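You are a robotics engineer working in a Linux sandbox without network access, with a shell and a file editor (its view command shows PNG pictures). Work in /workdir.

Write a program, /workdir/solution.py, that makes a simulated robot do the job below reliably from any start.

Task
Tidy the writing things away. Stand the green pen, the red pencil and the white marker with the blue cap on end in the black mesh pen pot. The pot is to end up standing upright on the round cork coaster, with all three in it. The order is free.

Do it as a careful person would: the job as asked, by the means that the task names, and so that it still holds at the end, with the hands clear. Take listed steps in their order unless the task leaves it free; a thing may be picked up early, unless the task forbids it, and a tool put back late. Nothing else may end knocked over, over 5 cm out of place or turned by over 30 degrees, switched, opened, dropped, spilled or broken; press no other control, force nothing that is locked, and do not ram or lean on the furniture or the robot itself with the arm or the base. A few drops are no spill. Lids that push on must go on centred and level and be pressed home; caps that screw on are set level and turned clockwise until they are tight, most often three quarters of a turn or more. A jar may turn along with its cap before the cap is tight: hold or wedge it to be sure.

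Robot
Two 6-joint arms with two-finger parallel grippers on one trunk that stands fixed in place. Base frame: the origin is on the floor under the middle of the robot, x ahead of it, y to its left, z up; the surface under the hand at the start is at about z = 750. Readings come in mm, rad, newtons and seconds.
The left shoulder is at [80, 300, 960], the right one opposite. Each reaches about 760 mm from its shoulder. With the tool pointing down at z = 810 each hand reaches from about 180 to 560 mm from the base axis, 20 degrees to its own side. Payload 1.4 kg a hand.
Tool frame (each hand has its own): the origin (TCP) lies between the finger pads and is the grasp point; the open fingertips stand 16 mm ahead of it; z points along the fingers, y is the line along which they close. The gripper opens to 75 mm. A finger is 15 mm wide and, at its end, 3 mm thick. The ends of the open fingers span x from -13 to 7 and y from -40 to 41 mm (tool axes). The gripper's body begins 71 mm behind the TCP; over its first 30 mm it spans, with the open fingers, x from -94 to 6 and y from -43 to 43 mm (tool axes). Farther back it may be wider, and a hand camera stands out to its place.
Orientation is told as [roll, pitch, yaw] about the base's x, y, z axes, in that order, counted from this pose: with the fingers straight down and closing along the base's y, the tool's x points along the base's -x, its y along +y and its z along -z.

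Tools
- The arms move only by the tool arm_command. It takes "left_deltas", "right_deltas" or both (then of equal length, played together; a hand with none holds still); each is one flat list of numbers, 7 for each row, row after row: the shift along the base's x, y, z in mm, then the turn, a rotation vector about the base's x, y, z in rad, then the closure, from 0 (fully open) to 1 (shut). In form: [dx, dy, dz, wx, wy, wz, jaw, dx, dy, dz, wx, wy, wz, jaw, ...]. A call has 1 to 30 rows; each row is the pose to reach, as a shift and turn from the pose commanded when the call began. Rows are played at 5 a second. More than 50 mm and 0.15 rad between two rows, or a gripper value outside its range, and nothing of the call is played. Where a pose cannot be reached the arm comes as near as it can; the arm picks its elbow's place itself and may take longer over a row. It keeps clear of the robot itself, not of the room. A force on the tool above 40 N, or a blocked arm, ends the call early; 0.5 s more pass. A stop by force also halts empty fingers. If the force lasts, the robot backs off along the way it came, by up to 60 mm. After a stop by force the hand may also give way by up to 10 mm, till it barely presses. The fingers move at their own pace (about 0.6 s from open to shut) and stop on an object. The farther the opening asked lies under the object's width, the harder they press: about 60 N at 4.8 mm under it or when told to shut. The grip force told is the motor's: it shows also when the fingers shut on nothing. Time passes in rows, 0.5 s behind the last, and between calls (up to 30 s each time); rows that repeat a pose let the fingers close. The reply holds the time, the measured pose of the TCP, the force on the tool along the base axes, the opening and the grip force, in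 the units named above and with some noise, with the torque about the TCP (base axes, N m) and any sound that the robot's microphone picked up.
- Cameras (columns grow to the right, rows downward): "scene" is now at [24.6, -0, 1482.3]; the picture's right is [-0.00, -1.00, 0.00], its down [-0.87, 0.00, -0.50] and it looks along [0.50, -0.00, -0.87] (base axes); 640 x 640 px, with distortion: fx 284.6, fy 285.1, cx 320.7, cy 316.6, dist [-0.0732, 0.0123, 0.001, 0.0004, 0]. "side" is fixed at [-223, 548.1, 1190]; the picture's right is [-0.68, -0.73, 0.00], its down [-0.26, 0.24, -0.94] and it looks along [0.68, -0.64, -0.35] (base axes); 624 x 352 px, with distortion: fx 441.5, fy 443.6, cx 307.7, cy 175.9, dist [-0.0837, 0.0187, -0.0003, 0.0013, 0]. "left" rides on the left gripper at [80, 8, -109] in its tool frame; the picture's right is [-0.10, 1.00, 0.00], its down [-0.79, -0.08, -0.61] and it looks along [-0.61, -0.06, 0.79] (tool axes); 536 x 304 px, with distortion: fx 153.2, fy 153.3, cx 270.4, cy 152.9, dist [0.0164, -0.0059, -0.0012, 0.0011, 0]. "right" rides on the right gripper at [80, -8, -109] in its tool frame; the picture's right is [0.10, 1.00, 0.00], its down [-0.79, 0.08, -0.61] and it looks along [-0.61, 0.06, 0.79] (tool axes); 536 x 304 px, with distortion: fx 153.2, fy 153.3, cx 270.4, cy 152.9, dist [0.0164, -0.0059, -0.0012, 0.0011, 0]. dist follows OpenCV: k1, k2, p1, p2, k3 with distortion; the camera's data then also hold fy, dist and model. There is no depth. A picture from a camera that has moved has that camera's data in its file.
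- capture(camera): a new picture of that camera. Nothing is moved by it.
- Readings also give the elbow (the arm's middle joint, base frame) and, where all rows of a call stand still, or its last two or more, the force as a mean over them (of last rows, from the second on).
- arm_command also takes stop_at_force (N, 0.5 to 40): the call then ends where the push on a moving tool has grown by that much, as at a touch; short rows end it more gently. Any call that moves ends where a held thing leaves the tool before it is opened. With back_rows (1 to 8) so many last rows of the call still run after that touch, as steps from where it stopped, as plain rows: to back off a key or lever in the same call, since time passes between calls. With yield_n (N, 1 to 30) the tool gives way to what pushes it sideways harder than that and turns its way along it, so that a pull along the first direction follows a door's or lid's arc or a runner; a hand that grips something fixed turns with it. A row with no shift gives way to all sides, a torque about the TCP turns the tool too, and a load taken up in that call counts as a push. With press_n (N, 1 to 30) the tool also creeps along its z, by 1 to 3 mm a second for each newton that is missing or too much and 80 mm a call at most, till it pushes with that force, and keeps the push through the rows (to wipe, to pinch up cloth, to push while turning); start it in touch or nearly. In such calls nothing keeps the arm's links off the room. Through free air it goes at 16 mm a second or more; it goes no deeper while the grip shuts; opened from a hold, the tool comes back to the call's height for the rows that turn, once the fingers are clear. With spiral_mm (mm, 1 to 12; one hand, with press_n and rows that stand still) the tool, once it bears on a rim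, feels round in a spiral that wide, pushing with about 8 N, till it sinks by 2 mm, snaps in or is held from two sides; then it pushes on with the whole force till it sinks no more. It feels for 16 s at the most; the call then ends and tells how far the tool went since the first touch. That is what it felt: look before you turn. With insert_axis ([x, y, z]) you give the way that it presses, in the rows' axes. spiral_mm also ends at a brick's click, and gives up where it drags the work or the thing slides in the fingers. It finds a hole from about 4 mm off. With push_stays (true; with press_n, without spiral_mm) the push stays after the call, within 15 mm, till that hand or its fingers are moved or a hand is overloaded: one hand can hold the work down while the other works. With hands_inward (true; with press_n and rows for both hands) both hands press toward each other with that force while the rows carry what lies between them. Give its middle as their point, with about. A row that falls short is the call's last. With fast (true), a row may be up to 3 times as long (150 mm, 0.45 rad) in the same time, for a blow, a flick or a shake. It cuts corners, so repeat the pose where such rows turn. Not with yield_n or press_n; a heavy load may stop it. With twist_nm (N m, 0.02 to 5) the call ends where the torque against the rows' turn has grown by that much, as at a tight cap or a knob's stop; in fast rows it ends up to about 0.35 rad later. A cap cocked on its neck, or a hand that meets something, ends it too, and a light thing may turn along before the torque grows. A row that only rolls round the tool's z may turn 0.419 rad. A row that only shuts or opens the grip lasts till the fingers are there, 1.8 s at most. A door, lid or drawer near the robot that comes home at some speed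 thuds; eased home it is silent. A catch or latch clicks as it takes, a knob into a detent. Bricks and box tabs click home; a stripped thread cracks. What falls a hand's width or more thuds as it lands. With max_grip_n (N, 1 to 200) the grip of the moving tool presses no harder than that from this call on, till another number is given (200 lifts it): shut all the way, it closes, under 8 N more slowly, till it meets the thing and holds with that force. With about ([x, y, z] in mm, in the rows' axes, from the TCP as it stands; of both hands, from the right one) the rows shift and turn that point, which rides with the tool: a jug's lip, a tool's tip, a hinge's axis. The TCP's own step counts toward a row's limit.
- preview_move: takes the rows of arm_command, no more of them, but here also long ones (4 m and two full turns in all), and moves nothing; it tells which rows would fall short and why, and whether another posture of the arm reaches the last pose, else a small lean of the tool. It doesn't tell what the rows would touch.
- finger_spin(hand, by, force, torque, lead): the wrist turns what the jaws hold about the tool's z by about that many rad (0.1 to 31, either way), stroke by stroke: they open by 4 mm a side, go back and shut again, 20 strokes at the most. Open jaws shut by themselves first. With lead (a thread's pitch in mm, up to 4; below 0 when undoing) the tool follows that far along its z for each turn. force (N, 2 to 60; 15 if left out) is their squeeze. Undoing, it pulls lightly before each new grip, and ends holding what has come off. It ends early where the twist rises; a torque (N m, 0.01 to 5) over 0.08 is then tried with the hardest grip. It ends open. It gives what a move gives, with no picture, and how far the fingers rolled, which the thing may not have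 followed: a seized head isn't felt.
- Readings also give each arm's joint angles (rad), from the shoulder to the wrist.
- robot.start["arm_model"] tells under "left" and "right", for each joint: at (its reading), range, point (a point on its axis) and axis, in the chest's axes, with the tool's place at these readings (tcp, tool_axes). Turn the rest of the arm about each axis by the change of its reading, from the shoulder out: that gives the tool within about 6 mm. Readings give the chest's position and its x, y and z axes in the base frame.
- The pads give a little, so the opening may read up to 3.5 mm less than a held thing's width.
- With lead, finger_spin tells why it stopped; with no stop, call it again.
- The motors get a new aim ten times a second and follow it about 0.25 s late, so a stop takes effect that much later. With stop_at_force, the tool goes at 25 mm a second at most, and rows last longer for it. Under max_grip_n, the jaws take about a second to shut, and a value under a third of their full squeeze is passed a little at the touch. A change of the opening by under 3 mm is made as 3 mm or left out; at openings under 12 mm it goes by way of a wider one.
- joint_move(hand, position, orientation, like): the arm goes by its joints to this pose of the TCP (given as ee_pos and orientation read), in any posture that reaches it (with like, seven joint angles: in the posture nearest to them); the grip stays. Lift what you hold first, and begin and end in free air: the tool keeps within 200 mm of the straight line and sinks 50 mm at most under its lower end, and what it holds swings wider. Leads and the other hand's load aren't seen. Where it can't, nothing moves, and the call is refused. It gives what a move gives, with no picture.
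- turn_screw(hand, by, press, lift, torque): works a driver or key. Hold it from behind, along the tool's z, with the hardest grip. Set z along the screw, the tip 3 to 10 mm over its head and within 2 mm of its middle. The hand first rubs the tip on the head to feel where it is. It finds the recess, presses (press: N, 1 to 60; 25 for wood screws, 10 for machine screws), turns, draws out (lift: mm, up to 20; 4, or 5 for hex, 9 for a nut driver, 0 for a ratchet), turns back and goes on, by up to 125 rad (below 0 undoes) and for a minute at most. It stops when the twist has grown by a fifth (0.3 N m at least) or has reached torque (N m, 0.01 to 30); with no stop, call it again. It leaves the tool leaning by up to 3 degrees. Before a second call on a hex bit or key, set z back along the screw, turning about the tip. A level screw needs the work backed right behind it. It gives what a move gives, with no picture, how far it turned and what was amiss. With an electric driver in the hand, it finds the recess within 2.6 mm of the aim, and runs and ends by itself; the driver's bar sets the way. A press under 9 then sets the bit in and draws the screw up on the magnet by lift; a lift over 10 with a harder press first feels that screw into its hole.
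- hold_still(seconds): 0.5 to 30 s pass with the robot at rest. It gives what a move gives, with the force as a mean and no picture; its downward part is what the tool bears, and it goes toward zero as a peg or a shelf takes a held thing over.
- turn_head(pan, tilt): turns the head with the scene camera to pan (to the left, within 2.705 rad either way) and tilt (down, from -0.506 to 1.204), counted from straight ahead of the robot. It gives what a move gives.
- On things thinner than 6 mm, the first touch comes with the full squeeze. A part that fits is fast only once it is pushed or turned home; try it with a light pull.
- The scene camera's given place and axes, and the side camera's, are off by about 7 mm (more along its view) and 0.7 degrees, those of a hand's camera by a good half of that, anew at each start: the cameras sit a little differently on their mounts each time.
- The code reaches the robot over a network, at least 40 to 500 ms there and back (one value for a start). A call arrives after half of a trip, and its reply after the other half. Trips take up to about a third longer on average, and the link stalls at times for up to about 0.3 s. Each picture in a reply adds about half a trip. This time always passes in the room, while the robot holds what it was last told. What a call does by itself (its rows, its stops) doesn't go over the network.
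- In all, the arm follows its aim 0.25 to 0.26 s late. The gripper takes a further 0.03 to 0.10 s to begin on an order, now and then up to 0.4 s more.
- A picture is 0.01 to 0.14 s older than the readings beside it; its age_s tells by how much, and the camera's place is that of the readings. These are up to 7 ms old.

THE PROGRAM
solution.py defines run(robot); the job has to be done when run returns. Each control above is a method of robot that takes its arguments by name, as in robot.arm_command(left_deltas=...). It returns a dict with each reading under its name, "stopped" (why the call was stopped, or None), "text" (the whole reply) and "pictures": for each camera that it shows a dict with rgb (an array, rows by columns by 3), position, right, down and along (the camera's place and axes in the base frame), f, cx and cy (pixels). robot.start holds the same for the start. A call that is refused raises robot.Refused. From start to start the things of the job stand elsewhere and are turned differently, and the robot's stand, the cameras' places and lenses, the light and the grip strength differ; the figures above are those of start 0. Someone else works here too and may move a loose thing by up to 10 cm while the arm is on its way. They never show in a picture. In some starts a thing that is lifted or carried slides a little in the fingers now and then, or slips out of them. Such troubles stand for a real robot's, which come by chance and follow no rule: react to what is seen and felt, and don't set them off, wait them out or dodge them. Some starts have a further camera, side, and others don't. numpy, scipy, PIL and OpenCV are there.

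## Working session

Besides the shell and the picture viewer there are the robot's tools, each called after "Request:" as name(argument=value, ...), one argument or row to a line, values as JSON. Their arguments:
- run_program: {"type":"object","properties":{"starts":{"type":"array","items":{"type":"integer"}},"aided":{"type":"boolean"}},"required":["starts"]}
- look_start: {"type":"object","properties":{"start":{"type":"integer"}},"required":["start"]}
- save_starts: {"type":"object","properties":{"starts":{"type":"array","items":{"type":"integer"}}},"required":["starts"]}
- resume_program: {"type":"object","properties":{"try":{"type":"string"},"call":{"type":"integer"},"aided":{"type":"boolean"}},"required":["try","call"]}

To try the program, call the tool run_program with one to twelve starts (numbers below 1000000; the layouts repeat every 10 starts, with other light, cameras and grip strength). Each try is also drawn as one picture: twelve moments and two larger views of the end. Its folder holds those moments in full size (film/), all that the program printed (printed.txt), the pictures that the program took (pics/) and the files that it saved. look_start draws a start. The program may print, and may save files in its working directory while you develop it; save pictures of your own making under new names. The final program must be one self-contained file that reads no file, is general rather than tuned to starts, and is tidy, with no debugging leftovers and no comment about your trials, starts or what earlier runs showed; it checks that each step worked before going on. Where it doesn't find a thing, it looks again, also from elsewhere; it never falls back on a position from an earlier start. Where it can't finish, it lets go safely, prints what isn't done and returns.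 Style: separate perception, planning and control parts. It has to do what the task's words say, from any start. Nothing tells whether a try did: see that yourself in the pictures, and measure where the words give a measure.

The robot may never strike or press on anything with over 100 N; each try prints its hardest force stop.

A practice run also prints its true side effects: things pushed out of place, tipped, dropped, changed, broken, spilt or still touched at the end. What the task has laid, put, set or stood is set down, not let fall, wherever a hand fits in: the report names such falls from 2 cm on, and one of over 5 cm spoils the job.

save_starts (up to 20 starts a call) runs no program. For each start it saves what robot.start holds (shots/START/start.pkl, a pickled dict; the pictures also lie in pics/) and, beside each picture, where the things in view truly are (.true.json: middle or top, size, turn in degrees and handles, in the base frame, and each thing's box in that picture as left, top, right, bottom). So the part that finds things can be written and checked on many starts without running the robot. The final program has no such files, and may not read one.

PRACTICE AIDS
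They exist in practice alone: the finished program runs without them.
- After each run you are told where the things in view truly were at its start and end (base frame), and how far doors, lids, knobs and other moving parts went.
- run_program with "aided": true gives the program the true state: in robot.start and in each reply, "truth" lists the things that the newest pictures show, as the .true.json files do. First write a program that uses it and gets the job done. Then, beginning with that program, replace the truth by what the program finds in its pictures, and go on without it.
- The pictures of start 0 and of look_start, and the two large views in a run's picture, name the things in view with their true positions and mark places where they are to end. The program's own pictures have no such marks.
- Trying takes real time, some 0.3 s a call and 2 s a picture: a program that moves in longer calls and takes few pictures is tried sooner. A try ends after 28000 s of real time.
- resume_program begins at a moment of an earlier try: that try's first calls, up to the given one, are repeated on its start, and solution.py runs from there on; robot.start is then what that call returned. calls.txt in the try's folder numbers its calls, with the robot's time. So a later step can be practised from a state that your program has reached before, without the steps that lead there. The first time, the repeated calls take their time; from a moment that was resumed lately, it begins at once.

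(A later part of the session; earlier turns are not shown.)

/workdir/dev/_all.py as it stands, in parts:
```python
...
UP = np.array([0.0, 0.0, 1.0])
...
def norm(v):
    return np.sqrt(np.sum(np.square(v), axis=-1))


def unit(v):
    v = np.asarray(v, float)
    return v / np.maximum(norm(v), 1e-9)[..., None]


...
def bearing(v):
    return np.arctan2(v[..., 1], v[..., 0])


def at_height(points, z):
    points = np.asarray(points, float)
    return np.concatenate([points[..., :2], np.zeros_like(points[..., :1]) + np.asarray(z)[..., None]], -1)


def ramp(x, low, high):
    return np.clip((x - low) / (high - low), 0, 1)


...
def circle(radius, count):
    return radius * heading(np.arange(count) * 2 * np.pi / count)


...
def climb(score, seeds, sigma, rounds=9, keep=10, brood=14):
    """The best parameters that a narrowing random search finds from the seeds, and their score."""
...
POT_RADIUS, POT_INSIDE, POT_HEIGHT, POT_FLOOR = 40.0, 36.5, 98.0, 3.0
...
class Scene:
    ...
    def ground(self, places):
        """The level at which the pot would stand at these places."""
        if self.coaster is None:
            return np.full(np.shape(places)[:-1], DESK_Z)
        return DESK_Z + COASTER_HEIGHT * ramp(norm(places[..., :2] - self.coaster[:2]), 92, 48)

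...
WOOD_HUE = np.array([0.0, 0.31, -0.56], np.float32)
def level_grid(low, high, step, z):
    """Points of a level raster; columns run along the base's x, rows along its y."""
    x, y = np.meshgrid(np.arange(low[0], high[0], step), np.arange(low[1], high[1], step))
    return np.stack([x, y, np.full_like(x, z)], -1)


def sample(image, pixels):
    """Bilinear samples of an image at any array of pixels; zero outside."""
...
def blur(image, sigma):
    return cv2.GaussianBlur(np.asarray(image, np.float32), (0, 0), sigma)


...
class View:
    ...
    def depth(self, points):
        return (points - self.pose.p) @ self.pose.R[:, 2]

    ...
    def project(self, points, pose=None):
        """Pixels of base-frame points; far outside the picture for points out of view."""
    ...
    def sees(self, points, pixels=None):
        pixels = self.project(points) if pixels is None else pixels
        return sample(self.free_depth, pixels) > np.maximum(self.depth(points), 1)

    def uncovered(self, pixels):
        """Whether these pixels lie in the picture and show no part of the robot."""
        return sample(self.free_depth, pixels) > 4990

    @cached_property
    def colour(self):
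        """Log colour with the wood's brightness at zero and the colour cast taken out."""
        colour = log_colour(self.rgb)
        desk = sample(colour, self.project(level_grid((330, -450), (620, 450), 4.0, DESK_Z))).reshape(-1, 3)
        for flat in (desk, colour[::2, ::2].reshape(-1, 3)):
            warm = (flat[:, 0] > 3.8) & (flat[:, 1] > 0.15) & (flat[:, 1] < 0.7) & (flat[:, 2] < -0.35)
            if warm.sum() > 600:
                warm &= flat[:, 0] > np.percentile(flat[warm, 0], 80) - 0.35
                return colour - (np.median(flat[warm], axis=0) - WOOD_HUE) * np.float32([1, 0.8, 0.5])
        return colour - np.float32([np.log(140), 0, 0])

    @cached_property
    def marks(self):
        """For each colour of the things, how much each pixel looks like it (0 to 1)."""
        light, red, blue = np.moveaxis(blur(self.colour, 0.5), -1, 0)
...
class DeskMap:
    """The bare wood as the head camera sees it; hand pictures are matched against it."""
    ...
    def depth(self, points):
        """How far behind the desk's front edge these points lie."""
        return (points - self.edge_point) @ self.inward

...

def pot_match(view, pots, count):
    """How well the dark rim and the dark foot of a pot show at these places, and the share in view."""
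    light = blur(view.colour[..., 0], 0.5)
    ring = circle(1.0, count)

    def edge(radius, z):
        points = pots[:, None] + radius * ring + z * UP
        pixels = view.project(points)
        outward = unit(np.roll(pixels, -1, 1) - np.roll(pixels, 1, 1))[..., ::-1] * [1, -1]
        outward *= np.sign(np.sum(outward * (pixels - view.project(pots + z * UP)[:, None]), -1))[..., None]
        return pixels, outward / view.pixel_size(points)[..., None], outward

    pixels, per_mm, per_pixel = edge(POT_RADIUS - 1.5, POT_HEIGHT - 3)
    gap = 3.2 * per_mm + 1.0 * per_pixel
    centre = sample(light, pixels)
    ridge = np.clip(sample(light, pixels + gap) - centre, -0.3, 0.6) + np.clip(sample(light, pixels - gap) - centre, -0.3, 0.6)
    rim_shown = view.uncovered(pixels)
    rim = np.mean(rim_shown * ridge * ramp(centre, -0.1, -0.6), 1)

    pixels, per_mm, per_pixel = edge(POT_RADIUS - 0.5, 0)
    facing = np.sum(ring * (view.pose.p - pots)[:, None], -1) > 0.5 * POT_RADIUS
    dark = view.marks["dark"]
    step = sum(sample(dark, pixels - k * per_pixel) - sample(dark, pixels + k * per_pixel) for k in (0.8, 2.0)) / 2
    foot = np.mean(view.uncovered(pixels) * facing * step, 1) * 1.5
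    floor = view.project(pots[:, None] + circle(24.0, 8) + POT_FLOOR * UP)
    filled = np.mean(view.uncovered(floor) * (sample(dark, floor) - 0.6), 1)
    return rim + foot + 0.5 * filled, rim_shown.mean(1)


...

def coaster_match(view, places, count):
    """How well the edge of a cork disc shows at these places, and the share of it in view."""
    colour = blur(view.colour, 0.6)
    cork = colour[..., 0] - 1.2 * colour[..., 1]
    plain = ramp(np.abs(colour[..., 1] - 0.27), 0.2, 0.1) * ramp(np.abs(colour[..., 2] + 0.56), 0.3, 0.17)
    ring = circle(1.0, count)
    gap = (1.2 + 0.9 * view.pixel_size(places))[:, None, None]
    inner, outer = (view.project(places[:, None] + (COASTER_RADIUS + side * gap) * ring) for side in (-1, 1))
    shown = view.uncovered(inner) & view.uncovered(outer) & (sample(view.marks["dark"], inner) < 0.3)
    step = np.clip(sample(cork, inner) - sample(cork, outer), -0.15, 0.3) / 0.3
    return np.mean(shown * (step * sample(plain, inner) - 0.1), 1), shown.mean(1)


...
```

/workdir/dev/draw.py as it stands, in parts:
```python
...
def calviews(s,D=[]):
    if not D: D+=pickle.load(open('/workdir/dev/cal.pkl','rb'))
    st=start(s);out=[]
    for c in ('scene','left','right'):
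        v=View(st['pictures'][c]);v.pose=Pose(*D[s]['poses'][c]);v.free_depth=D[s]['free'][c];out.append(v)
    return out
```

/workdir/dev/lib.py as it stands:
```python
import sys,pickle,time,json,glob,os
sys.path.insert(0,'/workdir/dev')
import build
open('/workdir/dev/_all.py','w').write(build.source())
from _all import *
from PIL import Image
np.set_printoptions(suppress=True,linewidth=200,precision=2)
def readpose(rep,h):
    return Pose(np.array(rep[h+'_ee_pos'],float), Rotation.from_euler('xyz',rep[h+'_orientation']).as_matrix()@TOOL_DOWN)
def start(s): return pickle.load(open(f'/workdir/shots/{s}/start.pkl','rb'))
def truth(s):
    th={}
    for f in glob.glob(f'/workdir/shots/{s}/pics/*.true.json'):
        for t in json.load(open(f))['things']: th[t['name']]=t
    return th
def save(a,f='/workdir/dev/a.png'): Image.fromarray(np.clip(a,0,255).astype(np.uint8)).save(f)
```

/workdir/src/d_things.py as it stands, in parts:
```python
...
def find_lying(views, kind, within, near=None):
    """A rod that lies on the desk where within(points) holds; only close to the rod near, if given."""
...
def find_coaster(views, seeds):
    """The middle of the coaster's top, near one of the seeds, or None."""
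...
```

View /workdir/dev/a.png

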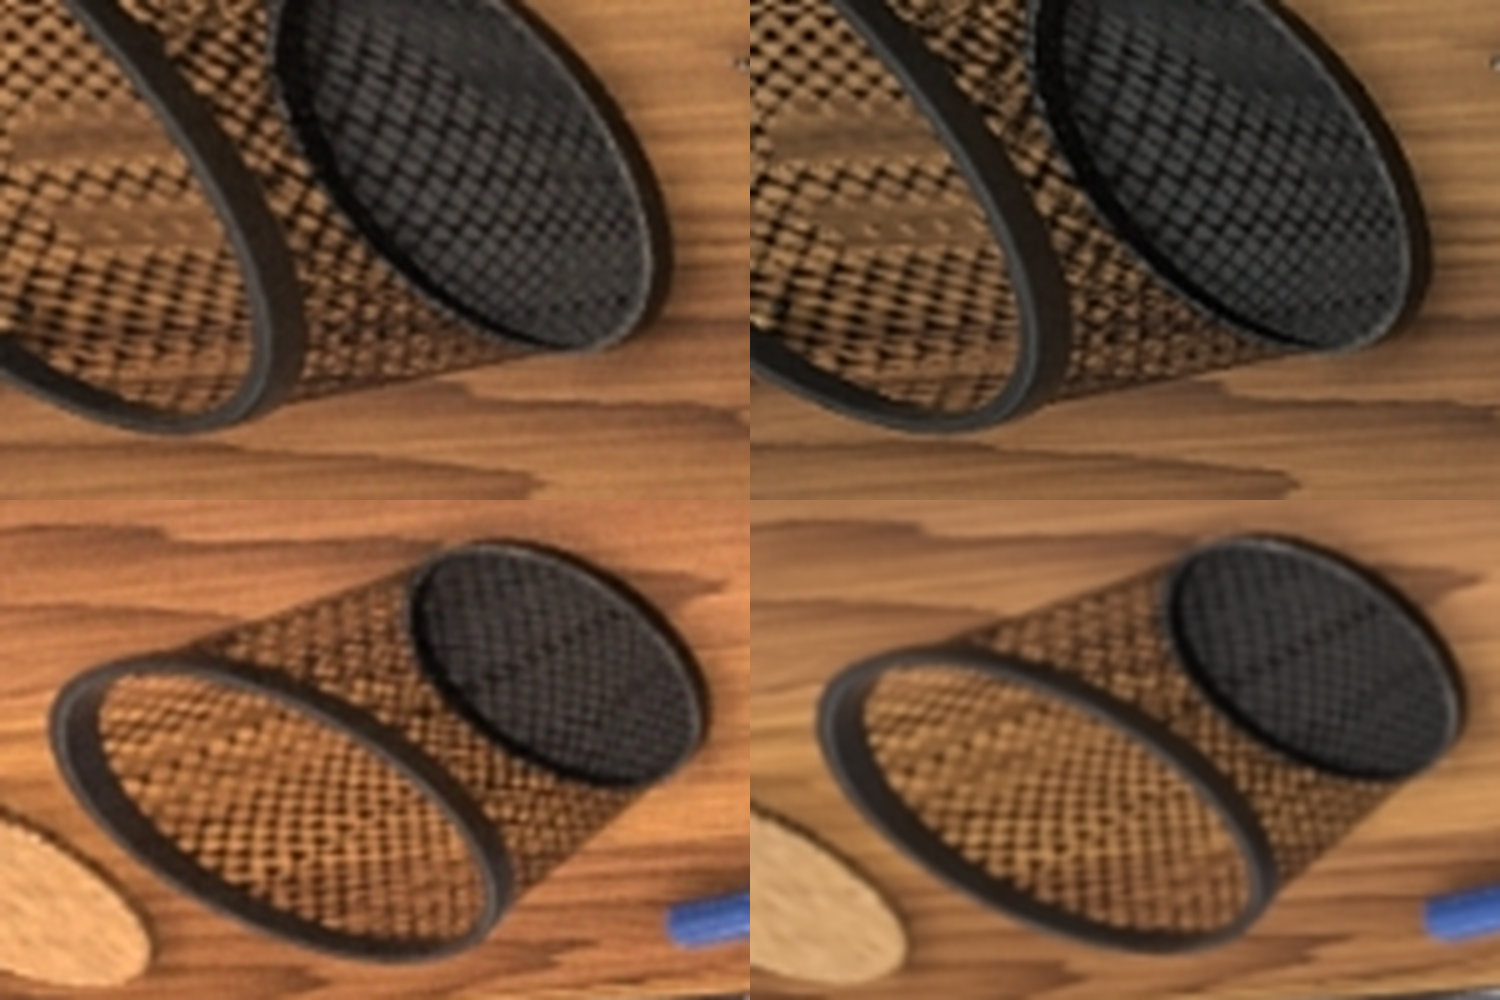

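```bash
cd /workdir; python3 - <<'E'
s=open('src/d_things.py').read()
a=s.index("def pot_match");b=s.index("def coaster_match")
s=s[:a]+'''RIM_BAND, FOOT_BAND = [39.0, 94.5, 2.0, 7.0], [38.0, 4.0, 2.0, 8.0]


def band_outline(view, pots, ring, band):
    """Where a band (radius, level, thickness, height) of the pot shows: pixels, outward normals, half widths.

    A pot is given by its place and by how far its axis leans toward x and y.
    """
    radius, level, thickness, height = band
    axis = unit(at_height(pots[:, 3:], 1.0))[:, None]
    middle = pots[:, None, :3] + level * axis
    points = middle + radius * (ring - np.sum(ring * axis, -1)[..., None] * UP)
    pixels = view.project(points)
    outward = unit(np.roll(pixels, -1, 1) - np.roll(pixels, 1, 1))[..., ::-1] * [1, -1]
    outward *= np.sign(np.sum(outward * (pixels - view.project(middle)), -1))[..., None]
    half = sum(np.abs(np.sum((view.project(points + reach / 2) - pixels) * outward, -1))
               for reach in (thickness * ring, height * axis))
    return pixels, outward, np.minimum(half, 20)[..., None]


def pot_match(view, pots, count):
    """How well the dark rim and the dark foot of a pot show at these places, and the share in view."""
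    ring = circle(1.0, count)

    def edge(pixels, outward, half):
        inner = sample(view.shade, pixels + np.maximum(half - 0.9, 0) * outward)
        outer = sample(view.shade, pixels + (half + 1.0) * outward)
        return view.uncovered(pixels) * np.clip(inner - outer, -0.4, 0.7) * ramp(inner, 0.2, 0.7)

    pixels, outward, half = band_outline(view, pots, ring, RIM_BAND)
    rim = edge(pixels, outward, half) + edge(pixels, -outward, half)
    foot = edge(*band_outline(view, pots, ring, FOOT_BAND))
    floor = view.project(pots[:, None, :3] + circle(24.0, 8) + POT_FLOOR * UP)
    filled = view.uncovered(floor) * (ramp(sample(view.shade, floor), 0.3, 0.7) - 0.6)
    return np.mean(0.7 * rim + foot, 1) + 0.3 * filled.mean(1), view.uncovered(pixels).mean(1)


def fit_pot(views, pots, seeds, sigma, penalty=None):
    """The best pot among those that pots(parameters) gives, if it is plain to see."""
    def score(params, count=48):
        total = sum(pot_match(view, pots(params), count)[0] for view in views)
        return total - penalty(params) if penalty else total

    if len(seeds) > 600:
        seeds = seeds[np.argsort(-score(seeds, 12))[:600]]
    pot = pots(climb(score, seeds, np.array(sigma, float))[0][None])
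    match, shown = np.array([pot_match(view, pot, 48) for view in views])[..., 0].T
    fit_pot.last = (match, shown)
    return pot[0] if shown.max() > 0.45 and match.sum() > 0.45 * shown.sum() else None


def find_pot(views, places, ground):
    """The middle of the underside of a pot that stands near one of the places, or None."""
    def pots(params):
        return np.column_stack([params, ground(params), np.zeros_like(params)])

    pot = fit_pot(views, pots, places[:, :2], (2, 2))
    return None if pot is None else pot[:3]


def find_carried_pot(views, near):
    """A pot in the air close to the place near: its place and its lean, or None."""
    spread = np.array([6, 6, 6, 0.05, 0.05])
    seeds = np.random.default_rng(4).normal(size=(2500, 5)) * spread
    return fit_pot(views, lambda params: params + np.r_[near, 0, 0], seeds, spread / 3,
                   lambda params: 0.004 * norm(params / spread) ** 2)


'''+s[b:]
open('src/d_things.py','w').write(s)
s=open('src/b_view.py').read()
s=s.replace('''    @cached_property
    def wood(self):''','''    @cached_property
    def shade(self):
        """How much darker and greyer than the wood each pixel is."""
        light, red, blue = np.moveaxis(blur(self.colour, 0.6), -1, 0)
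        return np.clip(-light + ramp(light, 0.1, -0.3) * np.minimum(0.7 * (blue - WOOD_HUE[2]), 0.4), -0.2, 1.4)

    @cached_property
    def wood(self):''')
open('src/b_view.py','w').write(s)
E
cd dev; cat > t16.py <<'E'
from draw import *
import _all
from scipy.optimize import minimize
S=[]
for s in range(20):
    vs=calviews(s);th=truth(s);c=np.array(th['pen pot']['centre'])
    p=find_pot(vs,c+level_grid((-30,-30),(30,30),3.,0).reshape(-1,3),lambda p:np.full(len(p),750.));S.append([vs,p,c]);print(s,fit_pot.last[0]/np.maximum(fit_pot.last[1],.01),fit_pot.last[1])
off=level_grid((-2,-2),(2.1,2.1),.5,0).reshape(-1,3)
def total(x):
    _all.RIM_BAND[:]=x[:4];_all.FOOT_BAND[:]=[x[4],x[5]/2,2,x[5]]
    return -np.mean([np.max(sum(pot_match(v,np.c_[p+off,0*off[:,:2]],48)[0] for v in vs)) for vs,p,c in S])
x=np.array([39,94.5,2,7,38,8.])
for it in range(2):
    for k in range(6):
        vals=x[k]+np.arange(-2,2.1,.5);f=[total(np.r_[x[:k],v,x[k+1:]]) for v in vals];x[k]=vals[np.argmin(f)];print(k,x,np.round(f,3))
    total(x)
    for e in S: e[1]=find_pot(e[0],e[1]+off*4,lambda p:np.full(len(p),750.))
E
python3 t16.py
```

```text
0 [1.1  1.   1.13] [1.   0.54 1.  ]
1 [1.12 0.77 1.16] [1.   1.   0.58]
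2 [0.93 1.18 1.35] [1. 1. 1.]
3 [1.1  1.04 1.18] [1.   0.77 1.  ]
4 [1.07 1.12 1.24] [1.   0.46 0.75]
5 [0.8  0.76 2.02] [1.   1.   0.38]
6 [0.84 0.91 1.64] [1.   1.   0.62]
7 [ 0.6   1.12 10.23] [1.   0.44 0.  ]
8 [ 0.95  1.51 13.63] [1.   0.44 0.  ]
9 [1.01 0.93 0.96] [1. 1. 1.]
10 [1.08 1.17 1.03] [1.   0.48 1.  ]
11 [1.07 0.82 1.11] [1.   1.   0.69]
12 [1.12 1.13 0.98] [1. 1. 1.]
13 [0.94 0.9  1.21] [1.  1.  0.9]
14 [0.81 0.92 1.16] [1.   0.42 0.79]
15 [0.71 0.91 2.83] [1.   1.   0.25]
16 [0.88 1.06 1.61] [1.  1.  0.6]
17 [ 0.94  0.62 17.05] [1.   0.44 0.  ]
18 [ 0.77  1.47 13.14] [1.   0.42 0.  ]
19 [1.04 0.89 0.95] [1. 1. 1.]
0 [39.  94.5  2.   7.  38.   8. ] [-2.4  -2.45 -2.47 -2.49 -2.49 -2.45 -2.39 -2.31 -2.23]
1 [39.  92.5  2.   7.  38.   8. ] [-2.81 -2.75 -2.68 -2.59 -2.49 -2.38 -2.26 -2.13 -2.01]
2 [39.  92.5  1.   7.  38.   8. ] [-2.81 -2.83 -2.83 -2.83 -2.81 -2.78 -2.75 -2.71 -2.66]
3 [39.  92.5  1.   6.  38.   8. ] [-2.84 -2.85 -2.86 -2.85 -2.83 -2.8  -2.76 -2.72 -2.68]
4 [39.  92.5  1.   6.  39.   8. ] [-2.33 -2.49 -2.64 -2.77 -2.86 -2.91 -2.92 -2.88 -2.79]
5 [39.  92.5  1.   6.  39.   8. ] [-2.81 -2.86 -2.89 -2.91 -2.92 -2.91 -2.89 -2.85 -2.81]
0 [39.  92.5  1.   6.  39.   8. ] [-2.63 -2.73 -2.83 -2.9  -2.92 -2.89 -2.82 -2.71 -2.58]
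1 [39. 92.  1.  6. 39.  8.] [-2.85 -2.92 -2.95 -2.95 -2.92 -2.85 -2.73 -2.61 -2.47]
2 [39. 92.  2.  6. 39.  8.] [-2.95 -2.93 -2.89 -2.93 -2.95 -2.97 -2.97 -2.96 -2.93]
3 [39.  92.   2.   5.5 39.   8. ] [-2.94 -2.97 -2.98 -2.98 -2.97 -2.95 -2.91 -2.87 -2.81]
4 [39.  92.   2.   5.5 39.   8. ] [-2.69 -2.83 -2.92 -2.97 -2.98 -2.94 -2.85 -2.73 -2.59]
5 [39.  92.   2.   5.5 39.   8. ] [-2.88 -2.92 -2.95 -2.97 -2.98 -2.97 -2.95 -2.91 -2.87]
```

```bash
cd /workdir; python3 - <<'E'
s=open('src/d_things.py').read()
s=s.replace("RIM_BAND, FOOT_BAND = [39.0, 94.5, 2.0, 7.0], [38.0, 4.0, 2.0, 8.0]","RIM_BAND, FOOT_BAND = (39.0, 92.0, 2.0, 5.5), (38.8, 4.0, 2.0, 8.0)")
a=s.index("    def edge(pixels, outward, half):");b=s.index("def fit_pot")
s=s[:a]+'''    def edge(pixels, outward, half):
        inner = sample(view.shade, pixels + np.maximum(half - 0.9, 0) * outward)
        outer = sample(view.shade, pixels + (half + 1.0) * outward)
        shown = view.uncovered(pixels)
        return np.mean([shown * np.clip(inner - outer, -0.4, 0.7) * ramp(inner, 0.2, 0.7), shown], -1)

    pixels, outward, half = band_outline(view, pots, ring, RIM_BAND)
    rim = edge(pixels, outward, half) + edge(pixels, -outward, half)
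    match, shown = 0.3 * rim + 0.4 * edge(*band_outline(view, pots, ring, FOOT_BAND))
    floor = view.project(pots[:, None, :3] + circle(24.0, 8) + POT_FLOOR * UP)
    filled = view.uncovered(floor) * (ramp(sample(view.shade, floor), 0.3, 0.7) - 0.6)
    return 2 * match + 0.3 * filled.mean(1), shown


'''+s[b:]
open('src/d_things.py','w').write(s)
E
cd dev; cat > t17.py <<'E'
from draw import *
NAMES={'marker':'marker pen','pen':'pen','pencil':'pencil'}
E=[];rows=[]
for s in range(20):
    vs=calviews(s);th=truth(s);dm=DeskMap(vs[0])
    within=lambda P:(dm.depth(P)>-60)&(dm.depth(P)<420)&(np.abs(P[...,1])<520)
    G=level_grid((200,-480),(740,480),4.,750).reshape(-1,3);G=G[within(G)]
    pot=find_pot(vs,G,lambda p:np.full(len(p),750.));co=find_coaster(vs,G);R={k.name:find_lying(vs,k,within).rod for k in KINDS}
    A=np.array([pot[:2],co[:2]]+[r.middle[:2] for r in R.values()])@[1,1j];B=np.array([th[n]['centre'][:2] for n in ['pen pot','coaster']+[NAMES[k] for k in R]])@[1,1j]
    a=A-A.mean();b=B-B.mean();z=np.linalg.lstsq(a[:,None],b,rcond=None)[0][0];res=a*z-b
    al=[(res[2+i]*np.exp(-1j*bearing(r.axis))).real for i,r in enumerate(R.values())];E.append(al)
    print(s,np.abs(res).round(1),'%.3f'%abs(z),'%.2f'%(fit_pot.last[0].sum()/fit_pot.last[1].sum()))
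    if s in (0,1,5,7,9,10,13,17,19):
        row=[]
        for k in('marker','pen'):
            r=R[k];S=np.arange(-20,160,0.25);A=np.arange(-13,13,0.25);P=r.at(S)[None]+A[:,None,None]*np.cross(UP,r.axis)
            im=sample(vs[1].rgb,vs[1].project(P));im[:8,::40]=255;im[:20,80]=255;row.append(im)
        rows.append(np.hstack(row))
print(np.mean(E,0),np.std(E,0));save(np.vstack(rows))
E
python3 t17.py
```

```text
0 [2.2 0.9 0.8 1.7 1.7] 1.011 1.11
1 [0.3 1.1 1.3 1.3 1. ] 1.002 0.96
2 [0.1 0.7 1.2 1.3 1. ] 1.007 1.01
3 [1.3 1.3 1.1 2.1 0.4] 1.001 0.90
4 [2.2 2.  2.1 2.4 0.8] 0.999 1.04
5 [2.5 0.5 1.  2.2 0.9] 1.000 0.98
6 [1.3 0.7 1.1 3.  1.2] 1.005 1.05
7 [2.7 0.2 1.4 3.4 1. ] 1.002 0.73
8 [1.1 1.9 1.3 2.3 1.5] 1.001 0.90
9 [0.4 0.3 3.5 3.7 1.3] 1.009 1.08
10 [1.9 0.6 0.6 1.2 1.6] 1.011 0.99
11 [0.6 0.9 1.  1.3 0.6] 0.995 1.01
12 [0.3 0.8 1.5 1.3 1.2] 1.016 1.18
13 [1.4 0.9 1.4 2.1 0.6] 1.004 0.91
14 [2.  2.5 1.6 2.1 1. ] 1.005 0.91
15 [1.9 0.8 0.7 2.4 1.6] 1.001 0.99
16 [0.9 1.5 1.3 3.1 1.8] 0.995 0.95
17 [0.5 1.  2.  2.5 0.4] 1.001 0.80
18 [1.7 1.7 1.3 2.3 1. ] 0.991 0.80
19 [0.4 0.2 4.2 4.  1.5] 1.014 1.06
[ 0.09  2.09 -0.32] [1.27 0.82 0.93]
```

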